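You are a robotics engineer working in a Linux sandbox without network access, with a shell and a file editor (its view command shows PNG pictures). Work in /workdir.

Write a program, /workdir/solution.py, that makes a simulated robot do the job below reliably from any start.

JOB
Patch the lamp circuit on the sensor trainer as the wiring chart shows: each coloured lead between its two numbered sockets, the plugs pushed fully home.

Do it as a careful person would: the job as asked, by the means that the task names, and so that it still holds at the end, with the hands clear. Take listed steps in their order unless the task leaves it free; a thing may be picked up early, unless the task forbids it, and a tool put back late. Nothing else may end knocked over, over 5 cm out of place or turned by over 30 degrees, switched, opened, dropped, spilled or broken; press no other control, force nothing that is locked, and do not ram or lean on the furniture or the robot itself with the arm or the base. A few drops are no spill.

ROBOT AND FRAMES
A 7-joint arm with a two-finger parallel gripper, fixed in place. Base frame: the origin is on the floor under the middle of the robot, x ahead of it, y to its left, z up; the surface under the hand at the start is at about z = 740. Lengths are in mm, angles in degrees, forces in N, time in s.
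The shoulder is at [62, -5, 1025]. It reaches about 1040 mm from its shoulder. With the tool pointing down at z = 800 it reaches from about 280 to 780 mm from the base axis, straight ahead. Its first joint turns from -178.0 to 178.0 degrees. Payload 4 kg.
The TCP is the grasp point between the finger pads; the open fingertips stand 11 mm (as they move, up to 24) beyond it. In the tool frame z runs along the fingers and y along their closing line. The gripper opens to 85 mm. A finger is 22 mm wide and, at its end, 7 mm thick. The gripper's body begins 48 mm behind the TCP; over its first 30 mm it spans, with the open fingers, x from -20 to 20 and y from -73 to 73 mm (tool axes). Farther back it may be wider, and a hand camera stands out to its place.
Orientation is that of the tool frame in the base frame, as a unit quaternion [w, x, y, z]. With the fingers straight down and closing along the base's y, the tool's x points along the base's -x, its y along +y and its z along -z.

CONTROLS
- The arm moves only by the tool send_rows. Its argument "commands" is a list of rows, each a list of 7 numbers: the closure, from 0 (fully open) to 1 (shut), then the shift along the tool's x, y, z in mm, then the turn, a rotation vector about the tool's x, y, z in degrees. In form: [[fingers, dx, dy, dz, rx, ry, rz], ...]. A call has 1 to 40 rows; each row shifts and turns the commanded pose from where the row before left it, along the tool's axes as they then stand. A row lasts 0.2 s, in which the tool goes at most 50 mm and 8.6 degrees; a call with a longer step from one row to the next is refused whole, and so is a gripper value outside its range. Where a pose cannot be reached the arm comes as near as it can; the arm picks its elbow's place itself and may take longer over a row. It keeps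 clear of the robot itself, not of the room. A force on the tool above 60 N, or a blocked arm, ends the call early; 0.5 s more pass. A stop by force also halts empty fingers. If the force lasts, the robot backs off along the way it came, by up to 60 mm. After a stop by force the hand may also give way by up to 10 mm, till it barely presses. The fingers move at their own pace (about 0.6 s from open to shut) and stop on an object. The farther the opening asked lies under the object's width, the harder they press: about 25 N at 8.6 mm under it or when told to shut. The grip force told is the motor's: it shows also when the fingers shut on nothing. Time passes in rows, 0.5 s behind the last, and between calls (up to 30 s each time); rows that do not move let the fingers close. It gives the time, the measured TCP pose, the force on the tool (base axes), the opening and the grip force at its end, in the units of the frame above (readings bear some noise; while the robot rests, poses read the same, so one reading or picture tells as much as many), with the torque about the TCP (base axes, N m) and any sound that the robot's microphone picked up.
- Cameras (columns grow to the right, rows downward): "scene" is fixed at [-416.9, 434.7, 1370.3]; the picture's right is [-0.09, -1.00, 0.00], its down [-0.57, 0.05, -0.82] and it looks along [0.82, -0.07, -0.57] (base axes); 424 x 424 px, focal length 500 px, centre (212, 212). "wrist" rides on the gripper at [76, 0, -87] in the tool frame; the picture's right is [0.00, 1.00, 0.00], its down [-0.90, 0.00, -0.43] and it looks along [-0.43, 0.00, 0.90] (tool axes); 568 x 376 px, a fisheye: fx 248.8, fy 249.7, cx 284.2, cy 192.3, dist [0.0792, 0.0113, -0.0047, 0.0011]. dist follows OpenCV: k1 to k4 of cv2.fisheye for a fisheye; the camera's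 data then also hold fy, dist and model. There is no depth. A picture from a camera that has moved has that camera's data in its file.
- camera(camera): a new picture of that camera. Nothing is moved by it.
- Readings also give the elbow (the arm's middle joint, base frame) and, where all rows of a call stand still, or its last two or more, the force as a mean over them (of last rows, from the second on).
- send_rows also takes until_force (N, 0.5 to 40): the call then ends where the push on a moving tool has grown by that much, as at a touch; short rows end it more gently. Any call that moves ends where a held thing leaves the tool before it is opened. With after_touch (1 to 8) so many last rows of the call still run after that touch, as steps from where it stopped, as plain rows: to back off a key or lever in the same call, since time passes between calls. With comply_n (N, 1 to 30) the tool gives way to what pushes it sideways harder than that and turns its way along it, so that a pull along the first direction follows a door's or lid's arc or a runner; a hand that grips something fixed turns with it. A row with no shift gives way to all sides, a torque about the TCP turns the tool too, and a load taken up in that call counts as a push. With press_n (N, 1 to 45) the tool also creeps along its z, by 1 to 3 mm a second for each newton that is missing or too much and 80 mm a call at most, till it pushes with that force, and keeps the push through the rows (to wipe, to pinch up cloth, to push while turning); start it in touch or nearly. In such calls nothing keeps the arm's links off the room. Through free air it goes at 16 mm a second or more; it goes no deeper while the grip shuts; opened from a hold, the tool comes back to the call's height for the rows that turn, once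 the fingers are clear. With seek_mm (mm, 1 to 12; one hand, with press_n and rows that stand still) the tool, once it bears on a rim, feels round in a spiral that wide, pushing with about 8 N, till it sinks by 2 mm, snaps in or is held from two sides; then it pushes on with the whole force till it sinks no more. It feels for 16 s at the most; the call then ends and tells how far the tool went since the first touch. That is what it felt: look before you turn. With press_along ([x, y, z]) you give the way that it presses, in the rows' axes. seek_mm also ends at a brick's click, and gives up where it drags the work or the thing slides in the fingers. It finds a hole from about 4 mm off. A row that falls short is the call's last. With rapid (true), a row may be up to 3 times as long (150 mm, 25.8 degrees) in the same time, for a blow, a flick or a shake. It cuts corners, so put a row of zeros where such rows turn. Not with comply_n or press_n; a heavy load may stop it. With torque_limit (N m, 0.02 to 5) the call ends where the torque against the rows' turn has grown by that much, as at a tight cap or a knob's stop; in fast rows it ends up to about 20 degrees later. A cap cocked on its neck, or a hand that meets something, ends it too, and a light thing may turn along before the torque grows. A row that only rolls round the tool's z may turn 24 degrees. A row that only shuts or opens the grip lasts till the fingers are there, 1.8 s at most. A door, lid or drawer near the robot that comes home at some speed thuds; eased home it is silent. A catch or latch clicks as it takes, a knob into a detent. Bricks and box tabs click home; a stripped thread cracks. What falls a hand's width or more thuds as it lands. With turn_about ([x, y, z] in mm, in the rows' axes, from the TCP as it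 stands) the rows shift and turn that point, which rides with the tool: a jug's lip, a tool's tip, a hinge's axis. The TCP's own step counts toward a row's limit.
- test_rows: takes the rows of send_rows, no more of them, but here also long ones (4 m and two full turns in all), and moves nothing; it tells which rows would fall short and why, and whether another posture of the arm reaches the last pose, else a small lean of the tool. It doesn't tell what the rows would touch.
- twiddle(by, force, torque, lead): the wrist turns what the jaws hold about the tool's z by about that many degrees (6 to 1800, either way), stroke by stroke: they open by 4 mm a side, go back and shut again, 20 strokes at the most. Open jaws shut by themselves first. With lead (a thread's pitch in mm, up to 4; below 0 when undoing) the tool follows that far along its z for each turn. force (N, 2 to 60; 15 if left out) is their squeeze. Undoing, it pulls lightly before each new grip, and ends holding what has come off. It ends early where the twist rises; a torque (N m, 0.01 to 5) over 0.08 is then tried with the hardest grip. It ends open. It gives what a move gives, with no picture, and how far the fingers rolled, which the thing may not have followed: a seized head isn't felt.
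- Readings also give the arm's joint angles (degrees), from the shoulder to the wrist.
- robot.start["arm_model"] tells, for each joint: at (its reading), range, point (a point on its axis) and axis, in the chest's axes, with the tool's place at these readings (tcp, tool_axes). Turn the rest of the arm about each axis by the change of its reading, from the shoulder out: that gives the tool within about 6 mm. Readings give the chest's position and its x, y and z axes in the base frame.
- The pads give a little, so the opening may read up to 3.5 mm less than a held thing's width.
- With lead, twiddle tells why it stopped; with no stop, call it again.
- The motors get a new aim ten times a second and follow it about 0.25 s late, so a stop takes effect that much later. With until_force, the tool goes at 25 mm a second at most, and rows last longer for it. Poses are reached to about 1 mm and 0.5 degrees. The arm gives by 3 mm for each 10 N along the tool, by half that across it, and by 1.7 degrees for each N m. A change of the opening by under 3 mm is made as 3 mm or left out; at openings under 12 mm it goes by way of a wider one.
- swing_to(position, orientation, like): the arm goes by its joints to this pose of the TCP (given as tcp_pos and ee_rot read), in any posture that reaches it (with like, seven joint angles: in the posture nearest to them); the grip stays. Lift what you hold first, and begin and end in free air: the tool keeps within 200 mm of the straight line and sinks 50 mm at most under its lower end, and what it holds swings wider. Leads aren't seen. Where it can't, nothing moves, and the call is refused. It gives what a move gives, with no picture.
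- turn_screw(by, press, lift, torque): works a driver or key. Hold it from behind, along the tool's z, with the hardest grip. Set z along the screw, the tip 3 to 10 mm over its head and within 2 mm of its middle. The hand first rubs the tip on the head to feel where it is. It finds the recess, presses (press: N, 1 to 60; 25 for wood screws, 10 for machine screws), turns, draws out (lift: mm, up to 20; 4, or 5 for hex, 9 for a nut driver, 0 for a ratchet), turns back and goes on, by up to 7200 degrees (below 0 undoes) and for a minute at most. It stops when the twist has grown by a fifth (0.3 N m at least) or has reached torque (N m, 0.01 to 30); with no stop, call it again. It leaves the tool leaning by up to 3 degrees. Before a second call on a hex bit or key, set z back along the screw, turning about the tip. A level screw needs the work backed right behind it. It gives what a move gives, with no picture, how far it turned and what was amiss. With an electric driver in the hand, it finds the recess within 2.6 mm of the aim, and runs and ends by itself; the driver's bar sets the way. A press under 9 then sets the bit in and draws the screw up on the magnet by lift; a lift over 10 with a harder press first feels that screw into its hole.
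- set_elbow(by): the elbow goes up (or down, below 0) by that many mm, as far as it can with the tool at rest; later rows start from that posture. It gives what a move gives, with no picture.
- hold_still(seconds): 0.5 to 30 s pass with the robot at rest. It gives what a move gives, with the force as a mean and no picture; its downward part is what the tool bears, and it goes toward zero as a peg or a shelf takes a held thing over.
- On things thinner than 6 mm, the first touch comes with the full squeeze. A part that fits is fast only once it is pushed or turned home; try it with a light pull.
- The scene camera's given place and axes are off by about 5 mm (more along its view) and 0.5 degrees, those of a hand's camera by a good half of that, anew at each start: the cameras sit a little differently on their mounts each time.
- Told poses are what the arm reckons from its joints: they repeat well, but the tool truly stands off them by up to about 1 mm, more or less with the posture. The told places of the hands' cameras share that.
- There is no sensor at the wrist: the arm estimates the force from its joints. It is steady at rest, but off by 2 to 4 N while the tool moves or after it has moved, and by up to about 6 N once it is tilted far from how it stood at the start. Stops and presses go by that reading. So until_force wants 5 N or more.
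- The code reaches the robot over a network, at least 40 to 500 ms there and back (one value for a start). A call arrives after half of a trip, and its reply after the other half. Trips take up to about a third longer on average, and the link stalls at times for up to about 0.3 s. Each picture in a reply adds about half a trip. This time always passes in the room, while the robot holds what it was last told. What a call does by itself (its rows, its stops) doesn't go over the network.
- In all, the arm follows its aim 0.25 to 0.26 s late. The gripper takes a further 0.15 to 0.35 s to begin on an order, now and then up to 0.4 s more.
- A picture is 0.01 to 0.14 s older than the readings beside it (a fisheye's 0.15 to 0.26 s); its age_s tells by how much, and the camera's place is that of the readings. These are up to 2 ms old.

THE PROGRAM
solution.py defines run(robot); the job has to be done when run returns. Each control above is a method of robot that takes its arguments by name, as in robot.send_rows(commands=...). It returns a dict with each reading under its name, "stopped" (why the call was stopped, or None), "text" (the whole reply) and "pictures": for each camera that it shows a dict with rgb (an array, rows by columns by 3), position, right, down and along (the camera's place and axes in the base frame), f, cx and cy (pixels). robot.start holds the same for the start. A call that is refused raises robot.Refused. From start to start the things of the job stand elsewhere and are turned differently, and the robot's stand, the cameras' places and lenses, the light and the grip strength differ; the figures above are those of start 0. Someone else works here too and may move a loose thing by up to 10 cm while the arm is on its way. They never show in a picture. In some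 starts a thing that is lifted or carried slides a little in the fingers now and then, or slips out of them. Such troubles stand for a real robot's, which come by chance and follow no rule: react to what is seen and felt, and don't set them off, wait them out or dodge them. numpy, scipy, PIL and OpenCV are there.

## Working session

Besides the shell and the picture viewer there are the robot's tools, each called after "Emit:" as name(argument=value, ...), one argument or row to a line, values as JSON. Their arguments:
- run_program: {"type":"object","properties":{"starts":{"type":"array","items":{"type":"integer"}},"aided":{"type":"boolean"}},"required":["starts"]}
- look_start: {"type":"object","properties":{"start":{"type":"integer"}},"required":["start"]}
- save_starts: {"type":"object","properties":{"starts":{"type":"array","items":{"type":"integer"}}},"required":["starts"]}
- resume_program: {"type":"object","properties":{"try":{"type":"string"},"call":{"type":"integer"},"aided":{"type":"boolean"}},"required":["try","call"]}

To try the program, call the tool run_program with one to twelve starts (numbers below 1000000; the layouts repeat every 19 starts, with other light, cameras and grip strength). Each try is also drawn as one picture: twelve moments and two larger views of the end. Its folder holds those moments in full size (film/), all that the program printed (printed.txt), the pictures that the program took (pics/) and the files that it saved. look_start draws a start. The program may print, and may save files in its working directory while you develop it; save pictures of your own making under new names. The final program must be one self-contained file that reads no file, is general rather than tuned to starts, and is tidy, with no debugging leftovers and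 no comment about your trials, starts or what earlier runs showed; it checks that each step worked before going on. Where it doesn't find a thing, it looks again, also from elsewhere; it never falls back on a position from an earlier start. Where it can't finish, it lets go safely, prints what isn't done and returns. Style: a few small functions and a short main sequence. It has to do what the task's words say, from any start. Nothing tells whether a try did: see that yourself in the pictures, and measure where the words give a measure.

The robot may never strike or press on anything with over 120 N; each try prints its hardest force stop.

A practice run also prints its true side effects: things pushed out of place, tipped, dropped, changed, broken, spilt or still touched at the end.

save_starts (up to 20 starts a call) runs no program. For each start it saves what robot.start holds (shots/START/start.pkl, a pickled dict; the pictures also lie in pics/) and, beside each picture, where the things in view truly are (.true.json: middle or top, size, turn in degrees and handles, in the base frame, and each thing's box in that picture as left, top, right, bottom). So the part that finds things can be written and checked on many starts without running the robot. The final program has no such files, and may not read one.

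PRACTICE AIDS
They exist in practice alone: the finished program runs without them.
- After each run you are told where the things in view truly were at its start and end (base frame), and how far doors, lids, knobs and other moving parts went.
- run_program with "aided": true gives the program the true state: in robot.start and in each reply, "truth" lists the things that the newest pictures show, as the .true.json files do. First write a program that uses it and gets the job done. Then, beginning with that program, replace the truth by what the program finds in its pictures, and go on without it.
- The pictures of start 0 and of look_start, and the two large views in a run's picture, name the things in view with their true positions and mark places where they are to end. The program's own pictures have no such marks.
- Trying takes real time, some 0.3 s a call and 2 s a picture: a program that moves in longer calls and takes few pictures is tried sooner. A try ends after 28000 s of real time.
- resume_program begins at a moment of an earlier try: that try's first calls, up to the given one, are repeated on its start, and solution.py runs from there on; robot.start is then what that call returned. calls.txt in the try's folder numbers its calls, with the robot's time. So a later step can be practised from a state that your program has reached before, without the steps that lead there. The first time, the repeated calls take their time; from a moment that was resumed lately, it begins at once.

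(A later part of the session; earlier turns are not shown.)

Emit:
run_program(
  starts=[95,98,99,101,103,105,106,107,108,109,112,113],
)

```text
start 95: the program ran to its end; ended at 785 s after 339 calls; force stops 0; side effects: none; picture: runs/012_start95/film.png
truly, at the start (base frame, mm): red patch lead middle [274.0, 185.0, 744.0]; red plug middle [314.0, 272.0, 745.0], turned -40.0 degrees; red plug middle [350.0, 234.0, 745.0], turned -39.0 degrees; purple patch lead middle [89.0, 414.0, 743.0]; purple plug middle [100.0, 508.0, 745.0], turned -24.0 degrees; purple plug middle [154.0, 483.0, 745.0], turned -25.0 degrees; green patch lead middle [332.0, 136.0, 743.0]; green plug middle [397.0, 203.0, 745.0], turned -62.0 degrees; green plug middle [425.0, 150.0, 745.0], turned -62.0 degrees; black patch lead middle [144.0, 288.0, 742.0]; black plug middle [204.0, 360.0, 745.0], turned -58.0 degrees; black plug middle [235.0, 309.0, 746.0], turned -58.0 degrees; blue patch lead middle [263.0, 307.0, 743.0]; blue plug middle [309.0, 373.0, 745.0], turned -34.0 degrees; blue plug middle [359.0, 340.0, 745.0], turned -34.0 degrees; sensor trainer middle [378.0, 461.0, 779.0], turned -47.0 degrees
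truly, at the end (base frame, mm): red patch lead middle [291.0, 359.0, 757.0]; red plug middle [303.0, 468.0, 772.0], turned -47.0 degrees; red plug middle [402.0, 359.0, 772.0], turned -48.0 degrees; purple patch lead middle [351.0, 287.0, 760.0]; purple plug middle [378.0, 386.0, 772.0], turned -48.0 degrees; purple plug middle [452.0, 304.0, 772.0], turned -47.0 degrees; green patch lead middle [316.0, 331.0, 759.0]; green plug middle [328.0, 441.0, 772.0], turned -47.0 degrees; green plug middle [427.0, 332.0, 772.0], turned -48.0 degrees; black patch lead middle [256.0, 428.0, 769.0]; black plug middle [253.0, 523.0, 772.0], turned -47.0 degrees; black plug middle [353.0, 414.0, 772.0], turned 97.0 degrees; blue patch lead middle [176.0, 487.0, 757.0]; blue plug middle [229.0, 551.0, 772.0], turned -48.0 degrees; blue plug middle [278.0, 496.0, 772.0], turned -48.0 degrees; sensor trainer middle [379.0, 462.0, 779.0], turned -48.0 degrees
Starting this step again: a place is out of reach
END t=785 plugged=10 unsnapped=[] tries={'purple': 3, 'blue': 2, 'black': 6, 'red': 2, 'green': 2}

start 98: the program ran to its end; ended at 709 s after 298 calls; force stops 0; side effects: none; picture: runs/012_start98/film.png
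truly, at the start (base frame, mm): red patch lead middle [359.0, 339.0, 743.0]; red plug middle [430.0, 391.0, 745.0], turned -75.0 degrees; red plug middle [456.0, 345.0, 745.0], turned -73.0 degrees; purple patch lead middle [182.0, 572.0, 743.0]; purple plug middle [241.0, 645.0, 745.0], turned -57.0 degrees; purple plug middle [274.0, 595.0, 745.0], turned -57.0 degrees; green patch lead middle [469.0, 231.0, 743.0]; green plug middle [521.0, 310.0, 745.0], turned -52.0 degrees; green plug middle [558.0, 263.0, 745.0], turned -52.0 degrees; black patch lead middle [277.0, 485.0, 743.0]; black plug middle [312.0, 572.0, 745.0], turned -40.0 degrees; black plug middle [358.0, 533.0, 745.0], turned -40.0 degrees; blue patch lead middle [339.0, 426.0, 743.0]; blue plug middle [389.0, 507.0, 745.0], turned -50.0 degrees; blue plug middle [426.0, 461.0, 745.0], turned -50.0 degrees
truly, at the end (base frame, mm): red patch lead middle [419.0, 455.0, 759.0]; red plug middle [431.0, 564.0, 772.0], turned -47.0 degrees; red plug middle [531.0, 455.0, 772.0], turned -48.0 degrees; purple patch lead middle [479.0, 383.0, 760.0]; purple plug middle [506.0, 482.0, 772.0], turned -48.0 degrees; purple plug middle [581.0, 400.0, 772.0], turned -47.0 degrees; green patch lead middle [444.0, 426.0, 760.0]; green plug middle [456.0, 537.0, 772.0], turned -47.0 degrees; green plug middle [556.0, 428.0, 772.0], turned -48.0 degrees; black patch lead middle [370.0, 509.0, 759.0]; black plug middle [382.0, 619.0, 772.0], turned -47.0 degrees; black plug middle [481.0, 510.0, 772.0], turned -48.0 degrees; blue patch lead middle [317.0, 560.0, 757.0]; blue plug middle [357.0, 646.0, 772.0], turned -48.0 degrees; blue plug middle [406.0, 592.0, 772.0], turned -48.0 degrees; sensor trainer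 middle [507.0, 558.0, 779.0], turned -48.0 degrees
Not done: no green plug is fully home in socket 5.
END t=709 plugged=10 unsnapped=[5] tries={'black': 3, 'blue': 2, 'red': 2, 'green': 2, 'purple': 2, 5: 3, 7: 1}

start 99: the program ran to its end; ended at 635 s after 256 calls; force stops 0; side effects: none; picture: runs/012_start99/film.png
truly, at the start (base frame, mm): red patch lead middle [385.0, 253.0, 743.0]; red plug middle [408.0, 348.0, 745.0], turned -34.0 degrees; red plug middle [452.0, 312.0, 746.0], turned -25.0 degrees; purple patch lead middle [189.0, 526.0, 743.0]; purple plug middle [203.0, 619.0, 745.0], turned -27.0 degrees; purple plug middle [256.0, 592.0, 745.0], turned -27.0 degrees; green patch lead middle [460.0, 225.0, 744.0]; green plug middle [507.0, 303.0, 745.0], turned -50.0 degrees; green plug middle [549.0, 262.0, 745.0], turned -48.0 degrees; black patch lead middle [240.0, 340.0, 742.0]; black plug middle [272.0, 429.0, 745.0], turned -38.0 degrees; black plug middle [320.0, 391.0, 745.0], turned -38.0 degrees; blue patch lead middle [292.0, 416.0, 749.0]; blue plug middle [326.0, 504.0, 745.0], turned -40.0 degrees; blue plug middle [372.0, 465.0, 745.0], turned -40.0 degrees
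truly, at the end (base frame, mm): red patch lead middle [367.0, 448.0, 761.0]; red plug middle [380.0, 558.0, 772.0], turned -48.0 degrees; red plug middle [479.0, 448.0, 772.0], turned -48.0 degrees; purple patch lead middle [426.0, 376.0, 763.0]; purple plug middle [454.0, 476.0, 772.0], turned -48.0 degrees; purple plug middle [529.0, 393.0, 772.0], turned -48.0 degrees; green patch lead middle [392.0, 420.0, 764.0]; green plug middle [504.0, 421.0, 772.0], turned 132.0 degrees; green plug middle [405.0, 531.0, 772.0], turned 132.0 degrees; black patch lead middle [318.0, 503.0, 762.0]; black plug middle [330.0, 613.0, 772.0], turned -48.0 degrees; black plug middle [430.0, 503.0, 772.0], turned -48.0 degrees; blue patch lead middle [268.0, 552.0, 758.0]; blue plug middle [306.0, 641.0, 772.0], turned -48.0 degrees; blue plug middle [355.0, 586.0, 772.0], turned -48.0 degrees; sensor trainer middle [456.0, 552.0, 779.0], turned -48.0 degrees
END t=635 plugged=10 unsnapped=[] tries={'purple': 3, 'blue': 2, 'black': 2, 'red': 2, 'green': 2}

start 101: the program ran to its end; ended at 630 s after 267 calls; force stops 0; side effects: none; picture: runs/012_start101/film.png
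truly, at the start (base frame, mm): red patch lead middle [415.0, 152.0, 743.0]; red plug middle [440.0, 244.0, 745.0], turned -34.0 degrees; red plug middle [490.0, 210.0, 745.0], turned -34.0 degrees; purple patch lead middle [169.0, 429.0, 743.0]; purple plug middle [214.0, 512.0, 745.0], turned -46.0 degrees; purple plug middle [255.0, 469.0, 745.0], turned -46.0 degrees; green patch lead middle [502.0, 130.0, 743.0]; green plug middle [547.0, 213.0, 745.0], turned -47.0 degrees; green plug middle [588.0, 168.0, 745.0], turned -47.0 degrees; black patch lead middle [224.0, 303.0, 743.0]; black plug middle [276.0, 382.0, 745.0], turned -52.0 degrees; black plug middle [313.0, 334.0, 745.0], turned -52.0 degrees; blue patch lead middle [348.0, 264.0, 743.0]; blue plug middle [399.0, 343.0, 745.0], turned -51.0 degrees; blue plug middle [437.0, 297.0, 745.0], turned -51.0 degrees
truly, at the end (base frame, mm): red patch lead middle [392.0, 322.0, 760.0]; red plug middle [389.0, 432.0, 772.0], turned -39.0 degrees; red plug middle [503.0, 338.0, 772.0], turned -40.0 degrees; purple patch lead middle [461.0, 259.0, 761.0]; purple plug middle [474.0, 362.0, 772.0], turned -40.0 degrees; purple plug middle [560.0, 290.0, 772.0], turned -40.0 degrees; green patch lead middle [421.0, 298.0, 761.0]; green plug middle [418.0, 409.0, 772.0], turned -40.0 degrees; green plug middle [531.0, 314.0, 772.0], turned -40.0 degrees; black patch lead middle [336.0, 369.0, 759.0]; black plug middle [332.0, 480.0, 772.0], turned -40.0 degrees; black plug middle [446.0, 385.0, 772.0], turned -40.0 degrees; blue patch lead middle [276.0, 413.0, 757.0]; blue plug middle [304.0, 504.0, 772.0], turned -40.0 degrees; blue plug middle [361.0, 456.0, 772.0], turned -40.0 degrees; sensor trainer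 middle [465.0, 437.0, 779.0], turned -40.0 degrees
END t=630 plugged=10 unsnapped=[] tries={'black': 3, 'purple': 3, 'blue': 2, 'red': 2, 'green': 2}

start 103: the program ran to its end; ended at 620 s after 271 calls; force stops 0; side effects: none; picture: runs/012_start103/film.png
truly, at the start (base frame, mm): red patch lead middle [448.0, 353.0, 743.0]; red plug middle [498.0, 434.0, 745.0], turned -51.0 degrees; red plug middle [536.0, 387.0, 745.0], turned -51.0 degrees; purple patch lead middle [165.0, 542.0, 743.0]; purple plug middle [215.0, 622.0, 745.0], turned -50.0 degrees; purple plug middle [254.0, 576.0, 745.0], turned -50.0 degrees; green patch lead middle [426.0, 219.0, 742.0]; green plug middle [491.0, 286.0, 745.0], turned -62.0 degrees; green plug middle [519.0, 233.0, 745.0], turned -62.0 degrees; black patch lead middle [264.0, 472.0, 743.0]; black plug middle [309.0, 555.0, 745.0], turned -47.0 degrees; black plug middle [350.0, 511.0, 745.0], turned -47.0 degrees; blue patch lead middle [352.0, 345.0, 743.0]; blue plug middle [363.0, 439.0, 745.0], turned -25.0 degrees; blue plug middle [418.0, 413.0, 745.0], turned -25.0 degrees
truly, at the end (base frame, mm): red patch lead middle [407.0, 474.0, 759.0]; red plug middle [424.0, 584.0, 772.0], turned -49.0 degrees; red plug middle [519.0, 471.0, 772.0], turned -50.0 degrees; purple patch lead middle [465.0, 400.0, 761.0]; purple plug middle [495.0, 499.0, 772.0], turned -50.0 degrees; purple plug middle [567.0, 415.0, 772.0], turned -49.0 degrees; green patch lead middle [431.0, 446.0, 760.0]; green plug middle [447.0, 556.0, 772.0], turned -49.0 degrees; green plug middle [543.0, 443.0, 772.0], turned -50.0 degrees; black patch lead middle [360.0, 531.0, 759.0]; black plug middle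 [376.0, 640.0, 772.0], turned -49.0 degrees; black plug middle [471.0, 528.0, 772.0], turned -50.0 degrees; blue patch lead middle [309.0, 584.0, 757.0]; blue plug middle [352.0, 668.0, 772.0], turned -50.0 degrees; blue plug middle [399.0, 612.0, 772.0], turned -50.0 degrees; sensor trainer middle [499.0, 575.0, 779.0], turned -50.0 degrees
END t=620 plugged=10 unsnapped=[] tries={'black': 3, 'purple': 3, 'blue': 2, 'red': 2, 'green': 2}

start 105: the program ran to its end; ended at 580 s after 247 calls; force stops 0; side effects: none; picture: runs/012_start105/film.png
truly, at the start (base frame, mm): red patch lead middle [545.0, 223.0, 743.0]; red plug middle [557.0, 308.0, 745.0], turned -16.0 degrees; red plug middle [615.0, 292.0, 745.0], turned -16.0 degrees; purple patch lead middle [304.0, 449.0, 743.0]; purple plug middle [343.0, 535.0, 745.0], turned -43.0 degrees; purple plug middle [387.0, 495.0, 745.0], turned -43.0 degrees; green patch lead middle [539.0, 139.0, 743.0]; green plug middle [608.0, 203.0, 745.0], turned -66.0 degrees; green plug middle [633.0, 148.0, 745.0], turned -66.0 degrees; black patch lead middle [350.0, 349.0, 743.0]; black plug middle [378.0, 439.0, 745.0], turned -35.0 degrees; black plug middle [427.0, 404.0, 745.0], turned -35.0 degrees; blue patch lead middle [432.0, 287.0, 743.0]; blue plug middle [468.0, 374.0, 745.0], turned -41.0 degrees; blue plug middle [514.0, 334.0, 745.0], turned -41.0 degrees
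truly, at the end (base frame, mm): red patch lead middle [533.0, 323.0, 760.0]; red plug middle [550.0, 426.0, 772.0], turned -47.0 degrees; red plug middle [650.0, 317.0, 772.0], turned -48.0 degrees; purple patch lead middle [598.0, 244.0, 761.0]; purple plug middle [625.0, 344.0, 772.0], turned -47.0 degrees; purple plug middle [700.0, 262.0, 772.0], turned -47.0 degrees; green patch lead middle [563.0, 288.0, 761.0]; green plug middle [575.0, 398.0, 772.0], turned -47.0 degrees; green plug middle [675.0, 290.0, 772.0], turned -48.0 degrees; black patch lead middle [488.0, 370.0, 759.0]; black plug middle [500.0, 480.0, 772.0], turned -47.0 degrees; black plug middle [600.0, 371.0, 772.0], turned -48.0 degrees; blue patch lead middle [435.0, 421.0, 757.0]; blue plug middle [474.0, 507.0, 772.0], turned -47.0 degrees; blue plug middle [524.0, 453.0, 772.0], turned -47.0 degrees; sensor trainer middle [625.0, 420.0, 779.0], turned -47.0 degrees
END t=580 plugged=10 unsnapped=[] tries={'black': 3, 'blue': 2, 'red': 2, 'green': 2, 'purple': 2}

start 106: the program ran to its end; ended at 708 s after 273 calls; force stops 0; side effects: none; picture: runs/012_start106/film.png
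truly, at the start (base frame, mm): red patch lead middle [349.0, 269.0, 743.0]; red plug middle [393.0, 353.0, 745.0], turned -46.0 degrees; red plug middle [435.0, 309.0, 745.0], turned -46.0 degrees; purple patch lead middle [119.0, 501.0, 743.0]; purple plug middle [169.0, 582.0, 745.0], turned -50.0 degrees; purple plug middle [208.0, 536.0, 745.0], turned -50.0 degrees; green patch lead middle [436.0, 158.0, 743.0]; green plug middle [441.0, 252.0, 745.0], turned -22.0 degrees; green plug middle [496.0, 230.0, 745.0], turned -22.0 degrees; black patch lead middle [208.0, 416.0, 743.0]; black plug middle [238.0, 505.0, 745.0], turned -37.0 degrees; black plug middle [285.0, 469.0, 745.0], turned -37.0 degrees; blue patch lead middle [277.0, 350.0, 743.0]; blue plug middle [310.0, 438.0, 745.0], turned -39.0 degrees; blue plug middle [357.0, 400.0, 745.0], turned -39.0 degrees
truly, at the end (base frame, mm): red patch lead middle [338.0, 393.0, 759.0]; red plug middle [333.0, 503.0, 772.0], turned -39.0 degrees; red plug middle [448.0, 410.0, 772.0], turned -39.0 degrees; purple patch lead middle [408.0, 331.0, 761.0]; purple plug middle [420.0, 433.0, 772.0], turned -39.0 degrees; purple plug middle [506.0, 364.0, 772.0], turned -39.0 degrees; green patch lead middle [367.0, 369.0, 760.0]; green plug middle [362.0, 480.0, 772.0], turned -39.0 degrees; green plug middle [477.0, 387.0, 772.0], turned -39.0 degrees; black patch lead middle [281.0, 439.0, 759.0]; black plug middle [276.0, 549.0, 772.0], turned -38.0 degrees; black plug middle [391.0, 457.0, 772.0], turned -39.0 degrees; blue patch lead middle [221.0, 481.0, 757.0]; blue plug middle [247.0, 573.0, 772.0], turned -39.0 degrees; blue plug middle [305.0, 526.0, 772.0], turned -39.0 degrees; sensor trainer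 middle [409.0, 509.0, 779.0], turned -39.0 degrees
END t=708 plugged=10 unsnapped=[] tries={'black': 3, 'purple': 3, 'blue': 2, 'red': 2, 'green': 2}

start 107: the program ran to its end; ended at 666 s after 273 calls; force stops 0; side effects: none; picture: runs/012_start107/film.png
truly, at the start (base frame, mm): red patch lead middle [382.0, 324.0, 744.0]; red plug middle [437.0, 394.0, 746.0], turned -60.0 degrees; red plug middle [476.0, 352.0, 745.0], turned -55.0 degrees; purple patch lead middle [138.0, 497.0, 742.0]; purple plug middle [180.0, 581.0, 745.0], turned -45.0 degrees; purple plug middle [223.0, 539.0, 746.0], turned -45.0 degrees; green patch lead middle [486.0, 260.0, 743.0]; green plug middle [531.0, 343.0, 745.0], turned -48.0 degrees; green plug middle [572.0, 298.0, 745.0], turned -48.0 degrees; black patch lead middle [241.0, 520.0, 743.0]; black plug middle [289.0, 601.0, 745.0], turned -49.0 degrees; black plug middle [328.0, 556.0, 745.0], turned -49.0 degrees; blue patch lead middle [334.0, 385.0, 745.0]; blue plug middle [376.0, 473.0, 745.0], turned -44.0 degrees; blue plug middle [414.0, 427.0, 745.0], turned -41.0 degrees
truly, at the end (base frame, mm): red patch lead middle [411.0, 441.0, 759.0]; red plug middle [433.0, 549.0, 772.0], turned -52.0 degrees; red plug middle [523.0, 432.0, 772.0], turned -53.0 degrees; purple patch lead middle [465.0, 364.0, 761.0]; purple plug middle [501.0, 462.0, 772.0], turned -52.0 degrees; purple plug middle [568.0, 374.0, 772.0], turned -52.0 degrees; green patch lead middle [434.0, 411.0, 760.0]; green plug middle [455.0, 520.0, 772.0], turned -52.0 degrees; green plug middle [546.0, 403.0, 772.0], turned -53.0 degrees; black patch lead middle [366.0, 499.0, 759.0]; black plug middle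 [387.0, 608.0, 772.0], turned -52.0 degrees; black plug middle [478.0, 491.0, 772.0], turned -53.0 degrees; blue patch lead middle [319.0, 554.0, 756.0]; blue plug middle [365.0, 637.0, 772.0], turned -52.0 degrees; blue plug middle [410.0, 579.0, 772.0], turned -52.0 degrees; sensor trainer middle [508.0, 537.0, 779.0], turned -52.0 degrees
END t=666 plugged=10 unsnapped=[] tries={'black': 3, 'purple': 3, 'blue': 2, 'red': 2, 'green': 2}

start 108: the program ran to its end; ended at 575 s after 255 calls; force stops 0; side effects: none; picture: runs/012_start108/film.png
truly, at the start (base frame, mm): red patch lead middle [512.0, 219.0, 743.0]; red plug middle [514.0, 310.0, 745.0], turned -14.0 degrees; red plug middle [573.0, 296.0, 745.0], turned -14.0 degrees; purple patch lead middle [350.0, 518.0, 743.0]; purple plug middle [375.0, 609.0, 745.0], turned -33.0 degrees; purple plug middle [425.0, 576.0, 745.0], turned -33.0 degrees; green patch lead middle [545.0, 110.0, 742.0]; green plug middle [551.0, 204.0, 745.0], turned -22.0 degrees; green plug middle [607.0, 181.0, 745.0], turned -22.0 degrees; black patch lead middle [320.0, 424.0, 746.0]; black plug middle [353.0, 514.0, 746.0], turned -39.0 degrees; black plug middle [396.0, 475.0, 745.0], turned -37.0 degrees; blue patch lead middle [381.0, 371.0, 744.0]; blue plug middle [444.0, 437.0, 745.0], turned -63.0 degrees; blue plug middle [477.0, 387.0, 745.0], turned -61.0 degrees
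truly, at the end (base frame, mm): red patch lead middle [509.0, 334.0, 760.0]; red plug middle [518.0, 442.0, 772.0], turned -44.0 degrees; red plug middle [624.0, 338.0, 772.0], turned -45.0 degrees; purple patch lead middle [576.0, 263.0, 762.0]; purple plug middle [597.0, 364.0, 772.0], turned -44.0 degrees; purple plug middle [677.0, 286.0, 772.0], turned -44.0 degrees; green patch lead middle [538.0, 305.0, 761.0]; green plug middle [545.0, 416.0, 772.0], turned -44.0 degrees; green plug middle [650.0, 312.0, 772.0], turned -45.0 degrees; black patch lead middle [460.0, 382.0, 759.0]; black plug middle [466.0, 493.0, 772.0], turned -44.0 degrees; black plug middle [571.0, 390.0, 772.0], turned -45.0 degrees; blue patch lead middle [404.0, 431.0, 757.0]; blue plug middle [439.0, 519.0, 772.0], turned -44.0 degrees; blue plug middle [492.0, 468.0, 772.0], turned -45.0 degrees; sensor trainer middle [594.0, 440.0, 779.0], turned -45.0 degrees
END t=575 plugged=10 unsnapped=[] tries={'black': 3, 'blue': 2, 'red': 2, 'green': 2, 'purple': 2}

start 109: the program ran to its end; ended at 962 s after 381 calls; force stops 0; side effects: none; picture: runs/012_start109/film.png
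truly, at the start (base frame, mm): red patch lead middle [373.0, 350.0, 742.0]; red plug middle [390.0, 443.0, 746.0], turned -29.0 degrees; red plug middle [442.0, 414.0, 745.0], turned -29.0 degrees; purple patch lead middle [186.0, 603.0, 743.0]; purple plug middle [257.0, 665.0, 745.0], turned -67.0 degrees; purple plug middle [280.0, 610.0, 745.0], turned -67.0 degrees; green patch lead middle [480.0, 338.0, 743.0]; green plug middle [518.0, 424.0, 745.0], turned -42.0 degrees; green plug middle [562.0, 384.0, 745.0], turned -42.0 degrees; black patch lead middle [303.0, 478.0, 744.0]; black plug middle [322.0, 572.0, 745.0], turned -27.0 degrees; black plug middle [366.0, 543.0, 745.0], turned -25.0 degrees; blue patch lead middle [382.0, 456.0, 743.0]; blue plug middle [426.0, 539.0, 745.0], turned -46.0 degrees; blue plug middle [467.0, 496.0, 745.0], turned -46.0 degrees; sensor trainer middle [518.0, 571.0, 779.0], turned -44.0 degrees
truly, at the end (base frame, mm): red patch lead middle [447.0, 475.0, 762.0]; red plug middle [549.0, 470.0, 772.0], turned -44.0 degrees; red plug middle [442.0, 572.0, 772.0], turned -44.0 degrees; purple patch lead middle [501.0, 394.0, 761.0]; purple plug middle [522.0, 495.0, 772.0], turned -44.0 degrees; purple plug middle [602.0, 418.0, 772.0], turned -44.0 degrees; green patch lead middle [464.0, 436.0, 760.0]; green plug middle [469.0, 547.0, 772.0], turned -44.0 degrees; green plug middle [575.0, 444.0, 772.0], turned -44.0 degrees; black patch lead middle [385.0, 513.0, 758.0]; black plug middle [389.0, 624.0, 772.0], turned -44.0 degrees; black plug middle [495.0, 521.0, 772.0], turned -44.0 degrees; blue patch lead middle [329.0, 561.0, 756.0]; blue plug middle [362.0, 649.0, 772.0], turned -44.0 degrees; blue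 plug middle [416.0, 598.0, 772.0], turned -44.0 degrees; sensor trainer middle [518.0, 571.0, 779.0], turned -44.0 degrees
Starting this step again: the fingers shut on 0.0 mm, not on a plug
Starting this step again: the fingers shut on 0.0 mm, not on a plug
END t=962 plugged=10 unsnapped=[] tries={'black': 3, 'blue': 2, 'red': 7, 'green': 3, 'purple': 2, 7: 1}

start 112: the program ran to its end; ended at 531 s after 250 calls; force stops 0; side effects: none; picture: runs/012_start112/film.png
truly, at the start (base frame, mm): red patch lead middle [446.0, 168.0, 743.0]; red plug middle [515.0, 233.0, 745.0], turned -65.0 degrees; red plug middle [540.0, 179.0, 745.0], turned -65.0 degrees; purple patch lead middle [341.0, 458.0, 743.0]; purple plug middle [340.0, 552.0, 745.0], turned -18.0 degrees; purple plug middle [398.0, 534.0, 745.0], turned -18.0 degrees; green patch lead middle [527.0, 83.0, 743.0]; green plug middle [579.0, 161.0, 745.0], turned -52.0 degrees; green plug middle [616.0, 114.0, 745.0], turned -52.0 degrees; black patch lead middle [267.0, 372.0, 743.0]; black plug middle [339.0, 433.0, 746.0], turned -68.0 degrees; black plug middle [362.0, 378.0, 745.0], turned -68.0 degrees; blue patch lead middle [380.0, 247.0, 743.0]; blue plug middle [446.0, 315.0, 745.0], turned -63.0 degrees; blue plug middle [474.0, 261.0, 745.0], turned -63.0 degrees; sensor trainer middle [564.0, 354.0, 779.0], turned -39.0 degrees
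truly, at the end (base frame, mm): red patch lead middle [492.0, 238.0, 760.0]; red plug middle [488.0, 349.0, 772.0], turned -39.0 degrees; red plug middle [603.0, 256.0, 772.0], turned -39.0 degrees; purple patch lead middle [563.0, 176.0, 761.0]; purple plug middle [574.0, 279.0, 772.0], turned -39.0 degrees; purple plug middle [661.0, 210.0, 772.0], turned -39.0 degrees; green patch lead middle [522.0, 214.0, 761.0]; green plug middle [517.0, 326.0, 772.0], turned -39.0 degrees; green plug middle [632.0, 233.0, 772.0], turned -39.0 degrees; black patch lead middle [435.0, 284.0, 760.0]; black plug middle [430.0, 395.0, 772.0], turned -39.0 degrees; black plug middle [546.0, 302.0, 772.0], turned -39.0 degrees; blue patch lead middle [375.0, 327.0, 758.0]; blue plug middle [402.0, 418.0, 772.0], turned -39.0 degrees; blue plug middle [459.0, 372.0, 772.0], turned -39.0 degrees; sensor trainer middle [564.0, 355.0, 779.0], turned -39.0 degrees
END t=531 plugged=10 unsnapped=[] tries={'black': 3, 'blue': 2, 'red': 2, 'green': 2, 'purple': 2}

start 113: the program ran to its end; ended at 578 s after 266 calls; force stops 0; side effects: none; picture: runs/012_start113/film.png
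truly, at the start (base frame, mm): red patch lead middle [372.0, 270.0, 743.0]; red plug middle [408.0, 357.0, 745.0], turned -41.0 degrees; red plug middle [453.0, 318.0, 745.0], turned -41.0 degrees; purple patch lead middle [198.0, 652.0, 742.0]; purple plug middle [280.0, 698.0, 745.0], turned -79.0 degrees; purple plug middle [292.0, 639.0, 745.0], turned -79.0 degrees; green patch lead middle [499.0, 239.0, 743.0]; green plug middle [531.0, 327.0, 745.0], turned -38.0 degrees; green plug middle [578.0, 290.0, 745.0], turned -38.0 degrees; black patch lead middle [201.0, 463.0, 743.0]; black plug middle [251.0, 543.0, 745.0], turned -51.0 degrees; black plug middle [289.0, 496.0, 745.0], turned -51.0 degrees; blue patch lead middle [324.0, 411.0, 743.0]; blue plug middle [356.0, 500.0, 745.0], turned -38.0 degrees; blue plug middle [403.0, 463.0, 745.0], turned -38.0 degrees; sensor trainer middle [504.0, 491.0, 779.0], turned -47.0 degrees
truly, at the end (base frame, mm): red patch lead middle [417.0, 386.0, 760.0]; red plug middle [429.0, 496.0, 772.0], turned -47.0 degrees; red plug middle [529.0, 388.0, 772.0], turned -47.0 degrees; purple patch lead middle [478.0, 316.0, 760.0]; purple plug middle [504.0, 415.0, 772.0], turned -47.0 degrees; purple plug middle [580.0, 334.0, 772.0], turned -47.0 degrees; green patch lead middle [443.0, 359.0, 760.0]; green plug middle [454.0, 469.0, 772.0], turned -47.0 degrees; green plug middle [555.0, 361.0, 772.0], turned -47.0 degrees; black patch lead middle [367.0, 440.0, 759.0]; black plug middle [378.0, 550.0, 772.0], turned -47.0 degrees; black plug middle [479.0, 442.0, 772.0], turned -47.0 degrees; blue patch lead middle [314.0, 491.0, 757.0]; blue plug middle [353.0, 578.0, 772.0], turned -47.0 degrees; blue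 plug middle [403.0, 523.0, 772.0], turned -47.0 degrees; sensor trainer middle [504.0, 491.0, 779.0], turned -47.0 degrees
END t=578 plugged=10 unsnapped=[] tries={'black': 3, 'blue': 2, 'red': 2, 'green': 2, 'purple': 3}
```

```bash
cd /workdir; ls runs | tail -30; cat tr2.sh; cat tr.py; cat mk.sh; cat dev.py
```

```text
008_start71
008_start73
008_start74
008_start75
009_start76
009_start78
009_start79
009_start80
009_start83
009_start85
009_start86
009_start87
009_start88
009_start90
009_start91
009_start94
010_start87
011_start87
012_start101
012_start103
012_start105
012_start106
012_start107
012_start108
012_start109
012_start112
012_start113
012_start95
012_start98
012_start99
#!/bin/sh
# only the steps that are out of the ordinary
for r in "$@"; do echo == $r; python3 tr.py $r | grep -E "!!|MISS|spot|draw|push_again|stop|thud|,-1\] park|IN\$|L \{" | cut -c1-250; done
import sys,re
run=sys.argv[1]; t0=float(sys.argv[2]) if len(sys.argv)>2 else 0; t1=float(sys.argv[3]) if len(sys.argv)>3 else 1e9
verbose=len(sys.argv)>4
out=''
for l in open(f'/workdir/runs/{run}/trace.txt'):
    try: t=float(l[:6]); s=l[7:].strip()
    except: continue
    if not t0<=t<=t1 or not s: continue
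    s=s.replace(', ',',')
    if verbose: print('%.0f'%t,s[:130]); continue
    w=s.split()[0]; res=s.split('->')[1].strip() if '->' in s else None
    if w=='survey': out+='\n%.0f:'%t
    elif w=='pic': out+=' #'+s.split()[1]
    elif w=='trainer': out+=' L'+s.split('loose')[1] if 'set()' not in s else ''
    elif w=='find_plugs': out+=' '+res
    elif w=='in_the_way': pass
    elif w=='choose_plug': out+=' ch'+re.sub(r'[a-z]+|\d\.\d\d\)','',res)
    elif w=='landing_spot': out+=' land'+res if res!='None' else ''
    elif w=='parking_place': out+=' park'+res
    elif w=='grip_site': out+=' site'+res
    elif w=='take' and res: out+=' took'+res
    elif w=='plug_in_hand': out+=' hand'+res
    elif w=='line_up' and not res: out+=' up'+s.split()[2]
    elif w=='feel_into' and res: out+=' IN' if 'True' in s else ' MISS'
    elif w=='!!': out+=' !!'+s[3:70]
    elif w=='.': out+=' snap' if 'snap' in s else ' thud' if 'thud' in s else ' stop' if 'stopped' in s or 'touch' in s else ''
    elif w in('clear_spot',): out+=' spot'+res
    elif w in ('take','plug_in','next_lead','shut_on_plug','line_up','feel_into','push_home','begin','calibrate','spot_trainer','lay_aside','put_down') or res or w[0]=='{': pass
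    else: out+=' '+w
print(out)
#!/bin/sh
cd /workdir
{ cat main.py; [ -n "$1" ] && cat "$1"; cat <<'X'
_LOUD = "begin calibrate survey put_down draw_cable lay_far_end lay_aside take line_up feel_into push_home push_again plug_in let_go"
_QUIET = "spot_trainer find_plugs in_the_way choose_plug landing_spot parking_place grip_site clear_spot plug_in_hand"
_VERBOSE = {"feel_into", "push_home", "lay_far_end", "draw_cable", "shut_on_plug"}
_CAP = 1150
X
cat dev.py; } > solution.py
python3 -c "import solution"


# ================= development tracer (not part of the final program) =================
import pickle as _pk, traceback as _tb, time as _time
_LOG, _TR, _S = [], [], {"job": None, "arm": None, "stack": []}
def _t():
    return _S["arm"].reading["time"] if _S["arm"] else 0
def _say(*a):
    _TR.append("%6.1f " % _t() + "  " * len(_S["stack"]) + " ".join(str(x) for x in a))
def _fmt(x):
    job = _S["job"]
    if isinstance(x, Plug):
        l = job.trainer.local(x.frame.origin); return "%s(%.0f,%.0f,%.0f° %.2f)" % (x.colour, l[0], l[1], wrap(x.frame.yaw - job.trainer.yaw), x.score)
    if isinstance(x, Frame):
        if job is None: return "F(%s %.1f)" % (x.origin.round(1), x.yaw)
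        l = job.trainer.local(x.origin); return "F(%.1f,%.1f,%.0f°)" % (l[0], l[1], wrap(x.yaw - job.trainer.yaw))
    if isinstance(x, np.ndarray) and x.dtype == bool and x.size == 1: return str(bool(x))
    if isinstance(x, np.ndarray): return str(x.round(1).tolist()) if x.size < 8 else "."
    if isinstance(x, (list, tuple)): return "[" + ",".join(map(_fmt, x)) + "]" if len(x) < 7 else "."
    if isinstance(x, (float, np.floating)): return "%.2f" % x
    if isinstance(x, (str, int, bool, np.bool_, np.integer, type(None))): return str(x)
    return "."
def _wrap(name, quiet=False):
    f = globals()[name]
    def g(*a, **k):
        for x in a:
            if isinstance(x, Job): _S["job"] = x
        args = " ".join(s for s in map(_fmt, a) if s != ".")
        if not quiet: _say(name, args)
        _S["stack"].append(name)
        try: r = f(*a, **k)
        except Trouble as e:
            _S["stack"].pop()
            if not getattr(e, "said", 0): _say("!!", name, e); e.said = 1
            raise
        _S["stack"].pop()
        if r is not None or quiet: _say(name, args if quiet else "", "->", _fmt(r))
        if name == "survey":
            j = _S["job"]; _say("   trainer", j.trainer.origin.round(1), "%.2f" % j.trainer.yaw, "plugged", sorted(j.plugged), "loose", set(j.plugged) - j.home)
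        if name == "begin": _say(r.wiring, r.arm.mount.round(2), r.trainer.origin.round(1), "%.2f" % r.trainer.yaw, r.trainer.local(r.chart.origin).round())
        return r
    globals()[name] = g
for _n in _LOUD.split():
    if _n in globals(): _wrap(_n)
for _n in _QUIET.split():
    if _n in globals(): _wrap(_n, True)
_view, _send, _init = Arm.view, Arm.send, Arm.__init__
def _dinit(self, robot):
    _init(self, robot); _S["arm"] = self
def _dview(self):
    v = _view(self); j = _S["job"]
    _LOG.append(dict(kind=(_S["stack"] or ["?"])[-1], pic=v.picture, mount=self.mount.copy(), reading={k: x for k, x in self.reading.items() if k != "pictures"},
                     tr=j and (j.trainer.origin.copy(), j.trainer.yaw), chart=j and (j.chart.origin, j.chart.yaw), done=j and dict(j.plugged)))
    _say("pic", len(_LOG) - 1)
    return v
def _dsend(self, steps, rest=0, guard=None, **k):
    if _t() > _CAP: raise RuntimeError("dev time cap")
    try: _send(self, steps, rest, guard, **k)
    finally:
        j, r = _S["job"], self.reading
        heard = r["text"][r["text"].find("heard"):][:30].split("\n")[0] if "heard" in r["text"] else ""
        if j and (r["stopped"] or heard or _VERBOSE & set(_S["stack"][-1:])):
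            _say(".", j.trainer.local(self.tool.origin).round(1), "F", (np.array(r["contact_force"]) @ j.trainer.axes).round(1), "gap", r["finger_gap"], str(r["stopped"] or "")[:40], heard)
Arm.view, Arm.send, Arm.__init__ = _dview, _dsend, _dinit
_run = run
def run(robot):
    try: _run(robot)
    except Exception: print(_tb.format_exc()[-700:]); _say(_tb.format_exc())
    finally:
        j = _S["job"]
        if j: print("END t=%.0f plugged=%d unsnapped=%s tries=%s" % (_t(), len(j.plugged), sorted(set(j.plugged) - j.home), dict(j.tries)))
        open("trace.txt", "w").write("\n".join(_TR) + "\n"); _pk.dump(_LOG, open("log.pkl", "wb"))
```

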